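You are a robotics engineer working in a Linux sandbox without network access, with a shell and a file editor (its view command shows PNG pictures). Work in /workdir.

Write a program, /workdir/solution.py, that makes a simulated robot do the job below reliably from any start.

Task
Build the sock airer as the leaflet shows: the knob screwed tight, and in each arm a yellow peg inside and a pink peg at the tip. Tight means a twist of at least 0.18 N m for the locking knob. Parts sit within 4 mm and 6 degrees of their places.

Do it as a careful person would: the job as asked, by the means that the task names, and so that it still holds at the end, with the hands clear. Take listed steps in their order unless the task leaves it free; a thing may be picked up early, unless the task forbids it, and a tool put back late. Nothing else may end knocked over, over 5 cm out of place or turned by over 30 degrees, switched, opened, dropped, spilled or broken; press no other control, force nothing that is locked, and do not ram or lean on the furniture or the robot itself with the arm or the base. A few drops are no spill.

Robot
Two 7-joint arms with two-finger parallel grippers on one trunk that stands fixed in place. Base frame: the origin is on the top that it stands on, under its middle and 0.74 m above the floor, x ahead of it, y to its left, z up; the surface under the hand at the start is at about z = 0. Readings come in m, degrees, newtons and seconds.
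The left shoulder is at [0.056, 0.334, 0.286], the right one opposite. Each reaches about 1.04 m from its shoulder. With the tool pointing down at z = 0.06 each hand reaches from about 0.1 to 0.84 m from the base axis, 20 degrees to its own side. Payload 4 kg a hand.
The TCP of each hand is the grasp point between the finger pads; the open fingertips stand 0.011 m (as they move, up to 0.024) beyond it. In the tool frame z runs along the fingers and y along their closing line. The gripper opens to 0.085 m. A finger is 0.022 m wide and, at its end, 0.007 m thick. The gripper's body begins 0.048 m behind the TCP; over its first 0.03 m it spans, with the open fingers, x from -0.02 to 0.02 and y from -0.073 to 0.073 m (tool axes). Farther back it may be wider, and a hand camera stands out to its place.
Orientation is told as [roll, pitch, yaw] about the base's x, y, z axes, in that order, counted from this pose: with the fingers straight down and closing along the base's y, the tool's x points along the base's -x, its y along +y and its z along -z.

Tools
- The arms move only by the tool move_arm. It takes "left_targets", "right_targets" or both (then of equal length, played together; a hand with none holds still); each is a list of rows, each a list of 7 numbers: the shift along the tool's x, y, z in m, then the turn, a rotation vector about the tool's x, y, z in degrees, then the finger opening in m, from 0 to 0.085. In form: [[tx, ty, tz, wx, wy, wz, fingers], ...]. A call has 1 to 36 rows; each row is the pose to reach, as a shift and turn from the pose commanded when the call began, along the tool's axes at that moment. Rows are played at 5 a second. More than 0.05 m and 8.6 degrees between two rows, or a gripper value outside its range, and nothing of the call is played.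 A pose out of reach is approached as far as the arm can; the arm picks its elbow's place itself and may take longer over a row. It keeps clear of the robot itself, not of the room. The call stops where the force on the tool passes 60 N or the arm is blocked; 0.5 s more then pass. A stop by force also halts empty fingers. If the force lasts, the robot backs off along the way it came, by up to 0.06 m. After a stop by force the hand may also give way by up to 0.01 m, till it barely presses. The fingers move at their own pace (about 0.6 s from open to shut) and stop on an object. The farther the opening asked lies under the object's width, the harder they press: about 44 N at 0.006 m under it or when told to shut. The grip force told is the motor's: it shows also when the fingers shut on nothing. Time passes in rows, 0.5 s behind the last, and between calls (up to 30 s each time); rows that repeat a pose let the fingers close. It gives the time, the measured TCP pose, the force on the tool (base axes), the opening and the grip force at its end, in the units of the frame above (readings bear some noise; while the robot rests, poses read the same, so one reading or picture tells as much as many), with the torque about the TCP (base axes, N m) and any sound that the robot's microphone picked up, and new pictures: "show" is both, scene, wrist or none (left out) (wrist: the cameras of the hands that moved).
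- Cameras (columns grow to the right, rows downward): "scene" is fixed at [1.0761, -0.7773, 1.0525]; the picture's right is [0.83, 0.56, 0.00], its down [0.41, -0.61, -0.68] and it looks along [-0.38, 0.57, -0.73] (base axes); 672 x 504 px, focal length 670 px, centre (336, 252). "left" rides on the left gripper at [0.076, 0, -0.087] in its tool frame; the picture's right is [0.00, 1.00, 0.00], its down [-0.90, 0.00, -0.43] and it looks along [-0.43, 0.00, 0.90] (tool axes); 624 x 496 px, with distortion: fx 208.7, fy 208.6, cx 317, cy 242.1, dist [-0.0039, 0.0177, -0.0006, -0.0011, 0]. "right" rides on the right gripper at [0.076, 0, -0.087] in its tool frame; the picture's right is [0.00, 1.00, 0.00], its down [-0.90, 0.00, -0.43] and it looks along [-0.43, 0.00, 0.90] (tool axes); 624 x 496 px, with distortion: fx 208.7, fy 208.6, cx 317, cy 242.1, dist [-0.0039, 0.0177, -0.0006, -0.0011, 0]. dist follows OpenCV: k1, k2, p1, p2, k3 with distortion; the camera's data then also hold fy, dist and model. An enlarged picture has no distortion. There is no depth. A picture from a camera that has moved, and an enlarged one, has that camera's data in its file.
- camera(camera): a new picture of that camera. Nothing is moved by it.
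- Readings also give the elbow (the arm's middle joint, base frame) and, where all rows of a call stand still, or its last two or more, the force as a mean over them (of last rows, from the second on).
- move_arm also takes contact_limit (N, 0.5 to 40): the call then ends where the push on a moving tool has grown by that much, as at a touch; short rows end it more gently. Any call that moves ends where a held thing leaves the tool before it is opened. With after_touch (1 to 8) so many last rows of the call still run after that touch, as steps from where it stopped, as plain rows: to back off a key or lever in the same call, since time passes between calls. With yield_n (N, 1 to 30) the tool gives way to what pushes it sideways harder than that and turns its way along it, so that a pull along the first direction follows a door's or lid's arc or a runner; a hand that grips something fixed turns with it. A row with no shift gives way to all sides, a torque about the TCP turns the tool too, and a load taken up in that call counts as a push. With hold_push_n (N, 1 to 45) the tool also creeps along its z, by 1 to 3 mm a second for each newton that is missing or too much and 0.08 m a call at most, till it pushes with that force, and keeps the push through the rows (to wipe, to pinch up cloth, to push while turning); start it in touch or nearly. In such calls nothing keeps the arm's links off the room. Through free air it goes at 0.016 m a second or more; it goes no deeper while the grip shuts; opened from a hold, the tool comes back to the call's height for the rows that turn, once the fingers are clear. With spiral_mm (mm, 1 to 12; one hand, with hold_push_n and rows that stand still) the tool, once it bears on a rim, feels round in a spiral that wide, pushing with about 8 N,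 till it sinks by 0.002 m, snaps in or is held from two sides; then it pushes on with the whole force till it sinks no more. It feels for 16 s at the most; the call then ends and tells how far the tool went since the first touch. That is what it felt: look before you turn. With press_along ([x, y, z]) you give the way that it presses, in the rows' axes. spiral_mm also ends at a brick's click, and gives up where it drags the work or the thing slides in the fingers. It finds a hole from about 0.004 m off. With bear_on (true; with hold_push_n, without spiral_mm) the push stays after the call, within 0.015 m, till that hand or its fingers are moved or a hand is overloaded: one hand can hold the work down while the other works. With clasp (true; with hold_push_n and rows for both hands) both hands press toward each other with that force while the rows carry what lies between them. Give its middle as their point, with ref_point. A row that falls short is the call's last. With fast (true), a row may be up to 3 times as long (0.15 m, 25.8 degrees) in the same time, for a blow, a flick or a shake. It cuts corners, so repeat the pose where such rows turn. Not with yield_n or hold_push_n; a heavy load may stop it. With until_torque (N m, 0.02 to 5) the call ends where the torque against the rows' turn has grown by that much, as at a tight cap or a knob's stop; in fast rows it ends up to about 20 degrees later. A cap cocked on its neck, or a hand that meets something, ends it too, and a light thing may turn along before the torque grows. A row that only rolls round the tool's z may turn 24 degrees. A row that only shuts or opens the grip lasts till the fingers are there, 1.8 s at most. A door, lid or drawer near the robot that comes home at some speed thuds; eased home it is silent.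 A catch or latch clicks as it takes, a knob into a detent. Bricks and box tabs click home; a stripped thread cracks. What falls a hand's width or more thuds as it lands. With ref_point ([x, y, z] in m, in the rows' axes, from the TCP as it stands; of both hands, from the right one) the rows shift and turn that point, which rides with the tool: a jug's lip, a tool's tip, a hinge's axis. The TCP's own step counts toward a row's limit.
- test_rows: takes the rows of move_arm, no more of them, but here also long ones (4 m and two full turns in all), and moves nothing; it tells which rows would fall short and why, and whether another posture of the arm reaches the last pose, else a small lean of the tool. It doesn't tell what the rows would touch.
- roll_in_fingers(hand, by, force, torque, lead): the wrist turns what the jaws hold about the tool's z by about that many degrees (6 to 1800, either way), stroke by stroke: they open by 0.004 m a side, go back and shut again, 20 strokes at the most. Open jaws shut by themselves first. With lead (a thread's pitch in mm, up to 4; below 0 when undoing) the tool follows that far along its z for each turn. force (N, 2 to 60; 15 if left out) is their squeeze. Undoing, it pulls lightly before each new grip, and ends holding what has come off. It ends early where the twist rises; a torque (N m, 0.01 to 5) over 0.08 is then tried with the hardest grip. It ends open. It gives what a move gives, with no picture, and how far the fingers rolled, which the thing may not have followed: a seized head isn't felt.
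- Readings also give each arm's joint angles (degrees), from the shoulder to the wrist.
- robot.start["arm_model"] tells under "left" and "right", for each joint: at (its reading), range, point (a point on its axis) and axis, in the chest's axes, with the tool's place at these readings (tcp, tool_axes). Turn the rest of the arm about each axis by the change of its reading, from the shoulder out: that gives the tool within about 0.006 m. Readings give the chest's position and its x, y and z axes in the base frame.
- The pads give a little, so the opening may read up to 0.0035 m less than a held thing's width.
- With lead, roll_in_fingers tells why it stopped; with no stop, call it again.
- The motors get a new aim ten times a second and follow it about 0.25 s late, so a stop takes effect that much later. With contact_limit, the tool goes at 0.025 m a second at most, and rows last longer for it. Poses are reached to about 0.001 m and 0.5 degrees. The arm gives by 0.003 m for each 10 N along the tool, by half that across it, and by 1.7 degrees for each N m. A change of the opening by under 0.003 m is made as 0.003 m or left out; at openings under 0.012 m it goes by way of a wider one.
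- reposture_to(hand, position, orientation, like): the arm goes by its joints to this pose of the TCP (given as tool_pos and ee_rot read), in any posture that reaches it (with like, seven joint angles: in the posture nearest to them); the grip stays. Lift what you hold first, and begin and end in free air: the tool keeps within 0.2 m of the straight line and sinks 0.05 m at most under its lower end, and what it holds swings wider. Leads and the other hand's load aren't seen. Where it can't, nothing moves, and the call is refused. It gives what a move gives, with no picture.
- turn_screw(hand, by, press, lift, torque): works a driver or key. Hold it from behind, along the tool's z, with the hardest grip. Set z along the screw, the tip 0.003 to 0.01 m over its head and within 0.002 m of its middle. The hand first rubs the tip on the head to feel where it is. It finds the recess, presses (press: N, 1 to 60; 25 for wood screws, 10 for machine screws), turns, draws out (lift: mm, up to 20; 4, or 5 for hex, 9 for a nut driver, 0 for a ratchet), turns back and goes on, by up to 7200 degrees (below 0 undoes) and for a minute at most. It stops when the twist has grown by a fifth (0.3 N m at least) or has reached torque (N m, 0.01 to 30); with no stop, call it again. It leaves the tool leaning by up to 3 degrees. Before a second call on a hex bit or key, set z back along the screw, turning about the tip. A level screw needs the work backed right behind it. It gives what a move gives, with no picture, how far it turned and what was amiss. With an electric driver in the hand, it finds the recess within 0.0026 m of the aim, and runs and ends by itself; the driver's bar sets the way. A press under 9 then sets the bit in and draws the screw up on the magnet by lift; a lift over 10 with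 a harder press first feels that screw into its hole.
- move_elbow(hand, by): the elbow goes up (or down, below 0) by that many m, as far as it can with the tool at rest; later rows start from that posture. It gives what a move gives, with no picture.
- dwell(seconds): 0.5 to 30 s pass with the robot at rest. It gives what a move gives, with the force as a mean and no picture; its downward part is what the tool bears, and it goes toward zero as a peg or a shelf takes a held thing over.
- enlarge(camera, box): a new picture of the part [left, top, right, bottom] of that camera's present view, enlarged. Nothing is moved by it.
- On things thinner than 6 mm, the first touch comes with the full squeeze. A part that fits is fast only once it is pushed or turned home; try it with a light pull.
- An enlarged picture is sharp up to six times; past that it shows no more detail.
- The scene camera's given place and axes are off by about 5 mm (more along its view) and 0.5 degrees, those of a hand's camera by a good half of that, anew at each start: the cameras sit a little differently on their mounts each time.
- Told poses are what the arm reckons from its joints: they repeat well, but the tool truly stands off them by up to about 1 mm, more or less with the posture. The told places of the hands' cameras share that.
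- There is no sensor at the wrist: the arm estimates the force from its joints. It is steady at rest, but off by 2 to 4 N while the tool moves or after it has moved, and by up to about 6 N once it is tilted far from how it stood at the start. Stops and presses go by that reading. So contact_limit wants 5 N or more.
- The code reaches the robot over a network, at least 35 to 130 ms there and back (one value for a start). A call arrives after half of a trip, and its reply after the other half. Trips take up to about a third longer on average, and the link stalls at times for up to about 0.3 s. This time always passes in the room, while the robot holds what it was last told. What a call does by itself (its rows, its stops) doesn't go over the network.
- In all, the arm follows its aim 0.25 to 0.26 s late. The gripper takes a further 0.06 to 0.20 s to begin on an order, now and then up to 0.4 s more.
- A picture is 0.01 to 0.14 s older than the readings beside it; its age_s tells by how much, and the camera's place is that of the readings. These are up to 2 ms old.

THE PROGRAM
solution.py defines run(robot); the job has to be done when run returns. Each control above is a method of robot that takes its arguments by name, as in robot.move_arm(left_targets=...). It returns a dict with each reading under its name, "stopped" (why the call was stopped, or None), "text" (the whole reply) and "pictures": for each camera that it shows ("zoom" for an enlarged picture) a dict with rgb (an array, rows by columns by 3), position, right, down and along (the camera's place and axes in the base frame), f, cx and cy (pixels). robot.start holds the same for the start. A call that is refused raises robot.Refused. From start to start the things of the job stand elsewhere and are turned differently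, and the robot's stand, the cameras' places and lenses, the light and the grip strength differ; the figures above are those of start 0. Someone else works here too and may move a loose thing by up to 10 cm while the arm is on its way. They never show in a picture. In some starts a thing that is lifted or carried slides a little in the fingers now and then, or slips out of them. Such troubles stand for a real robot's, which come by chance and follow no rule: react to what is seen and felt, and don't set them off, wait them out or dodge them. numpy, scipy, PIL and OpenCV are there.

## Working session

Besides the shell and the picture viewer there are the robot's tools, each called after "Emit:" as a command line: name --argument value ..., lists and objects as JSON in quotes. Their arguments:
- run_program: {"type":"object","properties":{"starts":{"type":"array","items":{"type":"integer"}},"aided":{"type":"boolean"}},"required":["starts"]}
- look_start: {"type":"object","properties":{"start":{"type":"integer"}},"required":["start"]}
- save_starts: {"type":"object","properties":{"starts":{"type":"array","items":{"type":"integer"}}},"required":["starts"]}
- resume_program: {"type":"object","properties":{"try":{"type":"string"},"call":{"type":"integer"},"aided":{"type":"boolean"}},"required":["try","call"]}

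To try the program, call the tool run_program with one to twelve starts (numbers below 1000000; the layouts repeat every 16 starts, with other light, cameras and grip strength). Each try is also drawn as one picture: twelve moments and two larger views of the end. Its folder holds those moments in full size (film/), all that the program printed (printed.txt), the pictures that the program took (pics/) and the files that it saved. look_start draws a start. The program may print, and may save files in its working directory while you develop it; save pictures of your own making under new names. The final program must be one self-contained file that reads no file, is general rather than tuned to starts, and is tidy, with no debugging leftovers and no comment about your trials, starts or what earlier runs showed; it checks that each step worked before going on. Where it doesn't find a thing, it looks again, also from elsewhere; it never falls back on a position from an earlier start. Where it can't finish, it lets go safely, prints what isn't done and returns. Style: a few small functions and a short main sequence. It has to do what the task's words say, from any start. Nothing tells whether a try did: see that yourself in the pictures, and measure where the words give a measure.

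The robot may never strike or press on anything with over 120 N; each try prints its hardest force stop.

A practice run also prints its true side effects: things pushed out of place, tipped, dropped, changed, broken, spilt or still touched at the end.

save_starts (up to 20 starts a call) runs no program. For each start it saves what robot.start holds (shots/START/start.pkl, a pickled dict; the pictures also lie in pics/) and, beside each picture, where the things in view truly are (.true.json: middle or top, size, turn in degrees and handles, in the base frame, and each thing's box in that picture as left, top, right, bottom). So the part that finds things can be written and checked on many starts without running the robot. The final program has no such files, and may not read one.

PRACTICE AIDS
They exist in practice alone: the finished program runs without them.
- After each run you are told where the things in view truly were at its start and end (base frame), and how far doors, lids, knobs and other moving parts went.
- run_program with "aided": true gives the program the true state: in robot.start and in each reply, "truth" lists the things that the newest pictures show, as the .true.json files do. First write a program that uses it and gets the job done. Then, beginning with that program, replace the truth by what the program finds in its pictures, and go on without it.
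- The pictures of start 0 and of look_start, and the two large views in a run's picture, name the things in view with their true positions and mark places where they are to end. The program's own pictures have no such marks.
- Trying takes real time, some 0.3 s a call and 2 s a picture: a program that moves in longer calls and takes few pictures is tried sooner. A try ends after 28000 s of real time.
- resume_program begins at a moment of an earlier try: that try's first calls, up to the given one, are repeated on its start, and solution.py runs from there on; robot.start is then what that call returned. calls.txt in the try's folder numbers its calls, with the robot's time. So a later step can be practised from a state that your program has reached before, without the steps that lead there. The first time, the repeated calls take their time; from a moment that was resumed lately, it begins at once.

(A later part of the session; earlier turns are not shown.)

```bash
cd /workdir && cat src/40_hand.py src/45_parts.py
```

```text
# ---------------------------------------------------------------- hands

OPEN = 85
CAMERA = pose((0.076, 0, -0.087), np.c_[Y, unit([-0.903, 0, -0.43]), unit([-0.43, 0, 0.903])])


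class Trouble(Exception):
    """A step did not go as planned."""


def back(T, distance):
    """The tool pose drawn back along the fingers."""
    return shifted(T, -distance * T[:3, 2])


def straight(A, B, step=0.045):
    """Rows on the straight way from pose A to pose B, without A."""
    length, angle = gap(A, B)
    count = max(1, int(np.ceil(max(length / step, angle / 8.2))))
    return [nudged(A, difference(B, A) * k / count) for k in range(1, count + 1)]


def swings(A, B):
    """Two ways from pose A to pose B that turn about the vertical, one each way round."""
    D = B[:3, :3] @ A[:3, :3].T
    yaw = np.degrees(np.arctan2(D[1, 0] - D[0, 1], D[0, 0] + D[1, 1]))
    rest = difference(pose(B[:3, 3], turn(Z, -yaw) @ B[:3, :3]), A)
    for angle in np.radians([yaw, yaw - np.copysign(360, yaw)]):
        count = 1 + int(max(np.linalg.norm(rest[:3]) / 0.04, np.hypot(angle, np.linalg.norm(rest[3:])) / 0.135))
        yield [nudged(nudged(A, rest * s), np.r_[0, 0, 0, 0, 0, angle * s]) for s in np.linspace(0, 1, count + 1)]


class Hand:
    """One arm with its gripper and its camera. Openings are in mm."""

    def __init__(self, robot, readings, side):
        self.robot, self.readings, self.side = robot, readings, side
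        self.kinematics, self.lens = Kinematics(robot.start, side), robot.start["pictures"][side]
        self.mount, self.asked, self.other = np.eye(4), OPEN, None
        self.held, self.hold = None, None

    def call(self, control, **arguments):
        reply = getattr(self.robot, control)(**arguments)
        self.readings.update(reply)
        if self.held:
            self.held.T = self.T @ self.hold
        return reply

    def read(self, name):
        return np.array(self.readings[f"{self.side}_{name}"], float)

    @property
    def T(self):
        return pose(self.read("tool_pos"), Rotation.from_euler("xyz", self.read("ee_rot"), True).as_matrix() @ DOWN)

    @property
    def opening(self):
        return int(np.clip(round(float(self.read("opening")) / MM), 0, OPEN))

    def limbs(self, q):
        """The forearm, the upper arm and the column under the shoulder in a posture."""
        joints = self.kinematics.forward(q[None])[1][0]
        shoulder, elbow, wrist = self.kinematics.shoulder, joints[3], joints[5]
        return [Body(FOREARM, pointing(elbow, wrist - elbow)), Body(UPPER_ARM, pointing(shoulder, elbow - shoulder)),
                Body(COLUMN, pose(shoulder * [1, 1, 0]))]

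    @property
    def bodies(self):
        return [Body(gripper(self.opening), self.T), *self.limbs(self.read("joint angles"))]

    def take(self, part):
        """From now on the part rides with the tool, where it is now."""
        self.held, self.hold = part, inverse(self.T) @ part.T

    def play(self, poses, opening=None, **options):
        """Moves through the poses; gives the reason if the robot stopped on the way."""
        self.asked = self.asked if opening is None else min(opening, OPEN)
        for first in range(0, len(poses), 36):
            rows = [[*map(float, np.r_[D[:3, 3], np.degrees(rotvec(D[:3, :3]))]), self.asked * MM]
                    for D in inverse(self.T) @ np.array(poses[first:first + 36])]
            stopped = self.call("move_arm", **{f"{self.side}_targets": rows}, **options)["stopped"]
            if self.held and self.opening < 4:
                raise Trouble("the part slipped out of the fingers")
            if stopped:
                return stopped
        return None

    def line(self, T, step=0.045, **options):
        return self.play(straight(self.T, T, step), **options)

    def trim(self, T):
        """Goes to a pose nearby and takes out the small error that a move leaves."""
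        for _ in range(3):
            length, angle = gap(T, self.T)
            if length < 0.35 * MM and angle < 0.3:
                break
            self.line(T)

    def fingers(self, opening):
        self.play([self.T], opening)

    def postures(self, poses):
        """Postures that reach the first pose and go on to the others, the easiest first."""
        swivels = np.array([0.0, -20, 20, -40, 40, -65, 65])
        T = np.repeat(poses[0][None], len(swivels), axis=0)
        first = q = self.kinematics.solve(T, swivels)
        margin = self.kinematics.margin(q, T)
        for following in poses[1:]:
            q = self.kinematics.settle(q, T := np.repeat(following[None], len(q), axis=0), 4)
            margin = np.minimum(margin, self.kinematics.margin(q, T))
        return [first[i] for i in np.argsort(np.abs(swivels) / 4 - np.minimum(margin, 20)) if margin[i] > 5]

    def room(self, T, q, obstacles, limit):
        """How far the arm and what it holds keep from the obstacles in a pose and posture."""
        forearm, upper_arm, column = self.limbs(q)
        moving = [Body(gripper(max(self.opening, self.asked)), T)] + ([self.held.at(T @ self.hold)] if self.held else [])
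        return min(*(clearance(body, [*obstacles, column], limit) for body in moving),
                   *(clearance(body, obstacles, limit) for body in (forearm, upper_arm)))

    def routes(self, goal):
        """Rows to the goal, over the things on the table or else direct, with the wrist kept in reach."""
        start, stretch = self.T, self.kinematics.stretch
        ends = stretch(np.array([start, goal]))
        for height in (0.23, 0.32, 0.42, 0.0):
            lifted = [shifted(T, Z * max(0, height - T[2, 3])) for T in (start, goal)]
            for swing in swings(*lifted):
                way = self.kinematics.within(np.array(swing), min(0.3, *ends), max(0.69, *ends))
                way = [start] + [T for T in way if min(gap(T, end)[0] + gap(T, end)[1] * MM for end in (start, goal)) > 0.002]
                yield [T for A, B in zip(way, [*way[1:], goal]) for T in straight(A, B)]

    def route(self, goal, obstacles, onward):
        """The first route on which the joints stay in range and nothing is touched, or None."""
        begin = self.read("joint angles")
        allowed = self.room(self.T, begin, obstacles, 0.012)
        for rows in self.routes(goal):
            poses = rows + [T for A, B in zip([goal, *onward], onward) for T in straight(A, B)]
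            postures = [begin]
            for T in poses:
                postures.append(self.kinematics.settle(postures[-1][None], T[None], 2)[0])
            margins = self.kinematics.margin(np.array(postures), np.array([self.T, *poses]))
            if margins[1:].min() < min(3, margins[0] - 1) or np.abs(np.diff(postures, axis=0)).max() > 30:
                continue
            least = min(allowed, self.room(goal, postures[len(rows)], obstacles, 0.012)) - 0.002
            if all(self.room(T, q, obstacles, 0.012) > max(least, min(0, allowed - 0.002)) for T, q in zip(rows, postures[1:])):
                return rows
        return None

    def travel(self, goal, things, opening=None, onward=()):
        """Goes to a pose in free air, in a posture from which the onward poses can be reached."""
        obstacles = [thing for thing in things if thing is not self.held] + self.other.bodies
        self.asked = self.asked if opening is None else min(opening, OPEN)
        rows = self.route(goal, obstacles, onward)
        if rows is None:
            self.change_posture(goal, obstacles, onward)
            rows = self.route(goal, obstacles, onward)
        if rows is None or self.play(rows) or gap(self.T, goal)[0] > 0.005:
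            raise Trouble(f"the {self.side} hand found no way to its goal")

    def change_posture(self, goal, obstacles, onward):
        """Goes by the joints, high over the table, to a posture that suits the goal."""
        def high(T):
            return self.kinematics.within(shifted(T, Z * max(0, 0.36 - T[2, 3]))[None], 0.33, 0.66)[0]

        self.play(self.route(high(self.T), obstacles, ()) or [])
        above = high(goal)
        for q in self.postures([above, goal, *onward]):
            if self.room(above, q, obstacles, 0.02) > 0.015:
                try:
                    self.call("reposture_to", hand=self.side, position=above[:3, 3].tolist(), like=q.tolist(),
                              orientation=Rotation.from_matrix(above[:3, :3] @ DOWN).as_euler("xyz", True).tolist())
                    return
                except self.robot.Refused:
                    continue

    def look(self, point=None, radius=1.0):
        """A picture of the surroundings of a point, or of all that the camera sees."""
        x, y, depth = Z if point is None else apply(inverse(self.T @ CAMERA @ self.mount), point)
        size, scale = np.array(self.lens["rgb"].shape[1::-1]), self.lens["f"] / max(depth, 0.02)
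        half = size / size[1] * np.clip(np.inf if point is None else radius * scale, size[1] / 12, size[1] / 2)
        centre = np.clip([x * scale + self.lens["cx"], y * scale + self.lens["cy"]], half, size - half)
        reply = self.call("enlarge", camera=self.side, box=[int(v) for v in np.r_[centre - half, centre + half]])
        return View(reply["pictures"]["zoom"], self.mount, self.bodies[:1] + self.other.bodies)

    def vantages(self, point, distance, things):
        """Tool poses from which the camera sees a point clear of the fingers, the handiest first."""
        poses = []
        for yaw, pitch in itertools.product(range(0, 360, 30), (0, -25, 20, -45)):
            R = turn(Z, yaw) @ DOWN @ turn(Y, pitch)
            poses.append(pose(point - R @ (distance * unit([-0.2, 0, 1]) + CAMERA[:3, 3]), R))
        poses = np.array(poses)
        cost = self.kinematics.strain(poses) + [gap(T, self.T)[1] / 60 for T in poses]
        obstacles = [thing for thing in things if thing is not self.held] + self.other.bodies
        for i in np.argsort(cost)[:np.isfinite(cost).sum()]:
            if any(self.room(poses[i], q, obstacles, 0.02) > 0.015 for q in self.postures([poses[i]])[:2]):
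                yield poses[i]
# ---------------------------------------------------------------- parts, their grips and their seats

Grasp = namedtuple("Grasp", "T width cost family")
Site = namedtuple("Site", "centre across up half_across half_up width cost")


class Kind:
    """One kind of part. Spins are the turns that leave it the same; entry is how far it goes in, in mm."""

    def __init__(self, name, solid, colour, count, spins, entry, sites):
        self.name, self.solid, self.colour, self.count, self.sites = name, solid, colour, count, sites
        self.spins, self.entry = [upright((0, 0, 0), 360 * k / spins) for k in range(spins)], entry * MM

    @cached_property
    def grasps(self):
        """Tool poses in the part's frame: all round each pair of faces, with the pads at several depths."""
        result = []
        for number, site in enumerate(self.sites):
            face = np.array([a * site.half_across * site.across + b * site.half_up * site.up
                             for a, b in itertools.product(np.linspace(-0.9, 0.9, 10), repeat=2)])
            closing = np.cross(site.across, site.up)
            for angle, y in itertools.product(range(0, 360, 15), (1, -1)):
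                z = turn(closing, angle) @ -site.up
                R = np.c_[np.cross(y * closing, z), y * closing, z]
                for aside, depth in itertools.product((0, -7, 7), (-1, 1.5, 3.5, 5.5, 8, 12)):
                    covered = np.mean((np.abs(face @ R[:, 0] - aside) < 11) & (face @ z < depth))
                    tcp = (site.centre + R @ [aside, 0, depth - fingertip(site.width)]) * MM
                    if covered > 0.28:
                        cost = site.cost + 4 * (1 - covered) ** 2 + 0.1 * abs(aside) + 0.02 * abs(depth - 5.5)
                        result.append(Grasp(pose(tcp, R), round(site.width), cost, (number, angle, y)))
        return result

    @cached_property
    def grasp_table(self):
        return np.array([g.T for g in self.grasps]), np.array([g.cost for g in self.grasps])


def around(count, z, half_across, half_up, width, cost=0.0):
    """Gripping sites across a part's upright axis, in evenly spread directions."""
    return [Site(Z * z, turn(Z, 180 * k / count) @ Y, Z, half_across, half_up, width, cost) for k in range(count)]


PEG_SITES = [Site(Z * 7.5, X, Z, 9.5, 6.5, 12, 0), Site(Z * 7.5, Y, Z, 5, 6.5, 21, 0.2),
             Site(Z * -16, X, Z, 6.5, 8, 8, 0.6), Site(Z * -16, Y, Z, 4, 8, 13, 0.6)]
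ARM_SITES = [Site(np.array([x, 0, 5]), X, Z, 11, 5, 19, cost) for x, cost in ((47, 0), (68, 0.8), (90, 1.6))] + [
    Site(np.array([x, 0, 5]), X, Y, 11, 9, 10, cost) for x, cost in ((22, 0.4), (47, 0), (70, 0.3), (94, 0.6))]

HUBS = Kind("hub", HUB, "blue", 1, 6, 25.8, around(3, 17, 8, 9, 61.5))
ARMS = Kind("arm", ARM, None, 6, 1, 21, ARM_SITES)
KNOBS = Kind("locking knob", KNOB, "blue", 1, 12, 6, around(6, 15, 3, 7, 33) + around(6, 2, 3, 2, 54, 1.5))
YELLOW_PEGS = Kind("yellow peg", PEG, "yellow", 6, 2, 33, PEG_SITES)
PINK_PEGS = Kind("pink peg", PEG, "pink", 6, 2, 33, PEG_SITES)
KINDS = [HUBS, ARMS, KNOBS, YELLOW_PEGS, PINK_PEGS]


class Part(Body):
    def __init__(self, kind, T):
        super().__init__(kind.solid, T, kind.colour)
        self.kind = kind


class Seat:
    """A place for a part on the body that takes it: a position in mm and a turn, in that body's frame."""

    def __init__(self, kind, holder, position, yaw=0.0):
        self.kind, self.holder, self.part = kind, holder, None
        self.place = upright((0, 0, 0), yaw) @ pose(np.array(position) * MM)

    @property
    def T(self):
        T = self.holder.T @ self.place
        return upright(T[:3, 3], yaw_of(T))
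```

```bash
cd /workdir && cat src/50_search.py src/70_room.py
```

```text
# ---------------------------------------------------------------- searching pictures for things

def outline(corners, step, closed=True):
    """For each side of a counter-clockwise polygon in mm: points along it, and the way that it faces."""
    corners = np.array(corners, float)[:, :2]
    return [(np.linspace(a, b, 2 * int(np.ceil(np.linalg.norm(b - a) / step)) + 1)[1::2] * MM,
             np.degrees(np.arctan2(a[0] - b[0], b[1] - a[1])))
            for a, b in zip(corners, np.roll(corners, -1, axis=0)[:None if closed else -1])]


class Chart:
    """The views laid flat at one height: for 24 directions, how surely the tone falls that way in each cell."""

    def __init__(self, views, blocking, z, centre, half, cell, slack):
        x, y = (np.arange(c - h, c + h, cell) for c, h in zip(centre, half))
        self.cell, self.grid = cell, np.stack(np.broadcast_arrays(x[:, None], y, z), axis=2)
        total, weight = np.zeros((24, len(x), len(y)), np.float32), np.full((len(x), len(y)), 1e-3, np.float32)
        for view in views:
            uv = view.project(self.grid)
            free = view.shows(uv) * (1 - sample(view.cover([*view.hands, *blocking], 0.004).astype(np.float32), uv))
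            free *= unit(view.eye - self.grid)[..., 2] ** 3
            tone = sample(view.tone, uv)
            fall = -cv2.Sobel(tone, -1, 0, 1) / 8, -cv2.Sobel(tone, -1, 1, 0) / 8
            size = np.hypot(*fall) + 1e-6
            sure = size ** 2 / (size ** 2 + 0.05 ** 2)
            for k, angle in enumerate(np.radians(np.arange(0, 360, 15), dtype=np.float32)):
                aligned = ramp((fall[0] * np.cos(angle) + fall[1] * np.sin(angle)) / size, 0.88, 0.97)
                total[k] += free * cv2.dilate(sure * aligned, np.ones((slack, slack)))
            weight += free
        self.edges = total / weight

    def matches(self, sides, yaws, apart, count):
        """The places and turns at which an outline fits best, as (score, pose)."""
        pad = int(max(np.linalg.norm(points, axis=1).max() for points, _ in sides) / self.cell) + 2
        edges, (rows, columns) = np.pad(self.edges, ((0, 0), (pad, pad), (pad, pad))), self.edges.shape[1:]
        best, turned = np.zeros((2, rows, columns), np.float32)
        for yaw in yaws:
            score = 0
            for points, facing in sides:
                layer = edges[round((facing + yaw) / 15) % 24]
                cells = np.rint(points @ turn(Z, yaw)[:2, :2].T / self.cell).astype(int) + pad
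                score = score + np.sqrt(sum(layer[i:i + rows, j:j + columns] for i, j in cells) / len(cells))
            turned[score > best] = yaw
            best = np.maximum(best, score)
        smooth, found = cv2.GaussianBlur(best, (0, 0), 1.2), []
        for _ in range(count):
            at = np.unravel_index(smooth.argmax(), smooth.shape)
            found.append((best[at] / len(sides), upright(self.grid[at] * [1, 1, 0], turned[at])))
            smooth[np.linalg.norm(self.grid - self.grid[at], axis=2) < apart] = 0
        return found


Fixture = namedtuple("Fixture", "solid sides yaws flips")
FIXTURES = {
    "leaflet": Fixture(LEAFLET, outline([(-20, -212), (0, -210), (0, -70), (0, 70), (0, 210), (-20, 212)], 16, False),
                       range(-100, 101, 2), [0]),
    "stand": Fixture(STAND, outline(lathe((80, 0)), 30), [0], [0]),
    "peg tray": Fixture(PEG_TRAY, outline(rect(-139.5, 139.5, 114.5, 0), 25), range(0, 180, 2), [0, 180]),
    "arm tray": Fixture(ARM_TRAY, outline(rect(-150, 150, 100, 0), 25), range(0, 180, 2), [0, 180]),
}


def standing(mm, degrees):
    """Stiffness of the prior on a thing that stands on the table."""
    return spring((mm, mm, 0.5), (0.1, 0.1, degrees))


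def find_fixture(fixture, chart, views, others):
    """The best fit of a fixture among the places where the chart shows its outline."""
    starts = [T @ upright((0, 0, 0), flip) for _, T in chart.matches(fixture.sides, fixture.yaws, 0.03, 3)
              for flip in fixture.flips]
    return best_fit(Body(fixture.solid, starts[0]), starts, views, others, standing(10, 5), 6.0)


BAR_SIDES = outline([(-56, -8), (0, -8), (56, -8), (56, 8), (0, 8), (-56, 8)], 8)
ATTITUDES = np.array([turn(Z, yaw) @ turn(Y, pitch) @ turn(Z, roll) for pitch in range(0, 181, 15)
                      for yaw in range(0, 360 if pitch % 180 else 1, 15) for roll in range(0, 180, 15)])


def blobs(view, colour, known):
    """The patches of a colour that no known body explains, each as its pixels, with their area in mm2."""
    mask = (view.tint(colour) > 0.5) & ~view.cover([*view.hands, *known], 0.002)
    labels, _ = ndimage.label(mask)
    patches = [np.c_[x, y] for y, x in ndimage.value_indices(labels, ignore_value=0).values()]
    return [(uv, len(uv) / view.pixels_per_mm(view.ground(uv.mean(axis=0), 0.03)) ** 2) for uv in patches]


def sightings(kind, view, known, centre):
    """Rough poses at which a wide view may show a part of this kind, the likeliest first."""
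    if kind.colour:
        least, most = (25, 2500) if kind.solid is PEG else (500, 12000)
        spots = [view.ground(uv.mean(axis=0), 0.03) for uv, area in blobs(view, kind.colour, known) if least < area < most]
        spots = sorted(spots, key=lambda spot: np.linalg.norm(spot - centre))
        return [pose(spot) for spot in spots if np.linalg.norm(spot - centre) < 0.35]
    chart = Chart([view], known, 0.025, centre[:2], (0.3, 0.3), 0.0025, 5)
    return [shifted(T, Z * 0.025) for score, T in chart.matches(BAR_SIDES, range(0, 180, 3), 0.025, 10) if score > 0.6]


def along_ray(view, point, z):
    return view.ground(view.project(point), z)


def bar_guesses(view, rough):
    """Poses of an arm that is seen as a light bar: either end first, on any face, level or leaning."""
    for roll, pitch, z in ((0, 0, 0.033), (0, 11, 0.02), (0, -6, 0.025), (90, 0, 0.012), (270, 0, 0.012), (180, 0, 0.01),
                           *((roll, pitch, 0.03) for roll in (0, 90, 180, 270) for pitch in (-25, 25))):
        for end in (0, 180):
            R = rough[:3, :3] @ turn(Z, end) @ turn(Y, pitch) @ turn(X, roll)
            yield pose(along_ray(view, rough[:3, 3], z), R) @ pose((-0.0504, 0, -0.005))


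def patch_guesses(kind, view, rough, known):
    """Poses of a part whose outline would be like that of the patch of its colour at a rough place."""
    aim = view.project(rough[:3, 3])
    patches = [uv for uv, area in blobs(view, kind.colour, known) if area > 20]
    if not patches:
        return
    uv = min(patches, key=lambda uv: np.linalg.norm(uv - aim, axis=1).min() - 0.1 * np.sqrt(len(uv)))
    sight = pointing(view.eye, view.rays(uv.mean(axis=0)))
    angles = np.radians(np.arange(0, 360, 15))
    ways = np.c_[np.cos(angles), np.sin(angles)]
    rays = view.rays(uv) @ sight[:3, :3]
    seen = ((rays[:, :2] / rays[:, 2:]) @ ways.T).max(axis=0)
    corners = kind.solid.corners[ConvexHull(kind.solid.corners).vertices] - kind.solid.middle
    turned = corners @ ATTITUDES.transpose(0, 2, 1)
    model = (turned @ (sight[:3, :2] @ ways.T)).max(axis=1)
    resting = (0.004 - turned[..., 2].min(axis=1) - view.eye[2]) / sight[2, 2]
    distance = np.minimum(model.mean(axis=1) / seen.mean(), resting + 0.004)
    misfit = seen * distance[:, None] - model
    shift = misfit @ ways / (len(ways) / 2)
    misfit = np.sqrt(np.mean((misfit - shift @ ways.T) ** 2, axis=1)) + 0.01 * np.abs(resting - distance)
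    for _ in range(10):
        i = misfit.argmin()
        yield pose(apply(sight, np.r_[shift[i], distance[i]]), ATTITUDES[i]) @ pose(-kind.solid.middle)
        for spin in kind.spins:
            misfit[np.einsum("nij,ij->n", ATTITUDES, ATTITUDES[i] @ spin[:3, :3]) > 1 + 2 * np.cos(np.radians(22))] = np.inf
    low, high = kind.solid.corners[:, 2].min(), kind.solid.corners[:, 2].max()
    for yaw in range(0, 360 // len(kind.spins), 30):
        yield upright(view.ground(uv.mean(axis=0), high - low - 0.005) - Z * (high - 0.007), yaw)


def identify(kind, view, rough, others, likely=()):
    """The best fit of a part of this kind to what an enlarged view shows at a rough place."""
    known = [body for body in others if body.colour == kind.colour]
    guesses = patch_guesses(kind, view, rough, known) if kind.colour else bar_guesses(view, rough)
    stiffness = spring((4, 4, 8), 12, view.T[:3, :3])
    return best_fit(Part(kind, rough), itertools.chain(likely, guesses), [view], others, stiffness, 2.5, 0.85)
# ---------------------------------------------------------------- what stands where

FOUND = 0.55


def lookout(hand, inward, pitch=0):
    """A high pose ahead of the hand's shoulder, turned toward the other hand by so many degrees."""
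    ahead = turn(Z, inward if hand.side == "right" else -inward)
    return pose(hand.kinematics.shoulder * [1, 1, 0] + ahead @ [0.42 + pitch / 500, 0, 0.36],
                ahead @ turn(Z, 180) @ DOWN @ turn(Y, pitch))


class Room:
    """The hands, and the things on the table as they were last seen."""

    def __init__(self, robot):
        readings = dict(robot.start)
        self.hands = left, right = Hand(robot, readings, "left"), Hand(robot, readings, "right")
        left.other, right.other = right, left
        self.fixtures, self.loose, self.seats, self.looks = {}, [], [], 0

    @property
    def stand(self):
        return self.fixtures["stand"]

    @property
    def things(self):
        return [*self.fixtures.values(), *self.loose, *(seat.part for seat in self.seats if seat.part)]

    def besides(self, *bodies):
        return [thing for thing in self.things if thing not in bodies]

    def missing(self, kind):
        return kind.count - sum(getattr(thing, "kind", None) is kind for thing in self.things)

    def park(self, hand):
        if gap(hand.T, lookout(hand, -30))[0] > 0.01:
            hand.travel(lookout(hand, -30), self.things)

    def go(self, hand, T, opening=None, onward=()):
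        """Takes one hand to a pose, with the other out of its way."""
        self.park(hand.other)
        hand.travel(T, self.things, opening, onward)

    def view_from_above(self, point, distance, choice=0):
        """Brings a camera over a point, from another side for each choice, and gives its hand."""
        for hand in sorted(self.hands, key=lambda hand: abs(np.linalg.norm(hand.kinematics.shoulder - point) - 0.5)):
            vantages = list(itertools.islice(hand.vantages(point, distance, self.things), 4 * choice + 1))
            if vantages:
                self.go(hand, vantages[-1])
                return hand
        raise Trouble("no camera gets there")

    def find_fixtures(self):
        """Looks over the whole table with both hands and finds the leaflet, the stand and the trays."""
        views = []
        for stops in (((0, 0), (35, 0), (35, 25)), ((-30, 0), (15, 25), (55, 0))):
            for hand, stop in itertools.product(self.hands, stops):
                self.go(hand, lookout(hand, *stop))
                views.append(hand.look())
            chart = Chart(views, (), 0.008, (0.45, 0), (0.48, 0.76), 0.004, 3)
            for name, fixture in FIXTURES.items():
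                self.fixtures.pop(name, None)
                found = find_fixture(fixture, chart, views, self.things)
                if found.score > 0.35:
                    self.fixtures[name] = Body(fixture.solid, found.T)
            if len(self.fixtures) == len(FIXTURES):
                return
        if "stand" not in self.fixtures:
            raise Trouble("the stand is not to be seen")

    def calibrate(self, hand):
        """Measures the stand from three sides, and with it how the hand's camera sits."""
        point, views, sides = apply(self.stand.T, Z * 0.125), [], []
        for apart in (0, 100, 100, 50, 50):
            vantages = (T for T in hand.vantages(point, 0.2, self.things) if all(gap(T, B)[1] > apart for B in sides))
            if len(sides) < 3 and (T := next(vantages, None)) is not None:
                self.go(hand, T)
                sides.append(T)
                views.append(hand.look(point, 0.06))
        self.stand.T = fit(self.stand, views, (), standing(10, 1), 6.0).T
        for _ in range(2):
            hand.mount, T = calibrate(self.stand, views, standing(10, 2))
            starts = [T @ upright((0, 0, 0), yaw) for yaw in range(-30, 30, 10)]
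            self.stand.T = best_fit(self.stand, starts, views, (), standing(1, 10), 1.0).T

    def explore(self, point, kinds, choice=0):
        """Looks at the table round a point and notes the parts of these kinds that are not yet known."""
        hand = self.view_from_above(point, 0.36, choice)
        wide = hand.look()
        for tray in (body for body in self.fixtures.values() if body.solid in (PEG_TRAY, ARM_TRAY)):
            if np.linalg.norm(tray.middle - point) < 0.15:
                found = fit(tray, [hand.look(tray.middle, 0.16)], self.besides(tray), standing(5, 2), 4.0)
                tray.T = found.T if found.score > 0.35 else tray.T
        for kind in kinds:
            known = [body for body in self.things if body.solid is LEAFLET or getattr(body, "kind", None) is kind]
            for rough in sightings(kind, wide, known, point):
                if self.missing(kind):
                    self.examine(hand, kind, rough)

    def examine(self, hand, kind, rough):
        """Takes an enlarged look at a sighting and notes the part if it is there."""
        view, tray = hand.look(rough[:3, 3], kind.solid.radius + 0.018), self.fixtures.get("peg tray")
        slots = [tray.T @ upright(np.r_[slot, HOLDER_TOP] * MM, 90) for slot in SLOTS] if tray and kind.solid is PEG else []
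        slots = [T for T in slots if np.linalg.norm(along_ray(view, rough[:3, 3], 0.046) - apply(T, Z * 0.008)) < 0.008]
        found = identify(kind, view, rough, self.things, slots)
        part = Part(kind, found.T)
        if found.score > FOUND and found.seen > 45 and clearance(part, self.loose, 0) > -0.004:
            self.loose.append(part)
```

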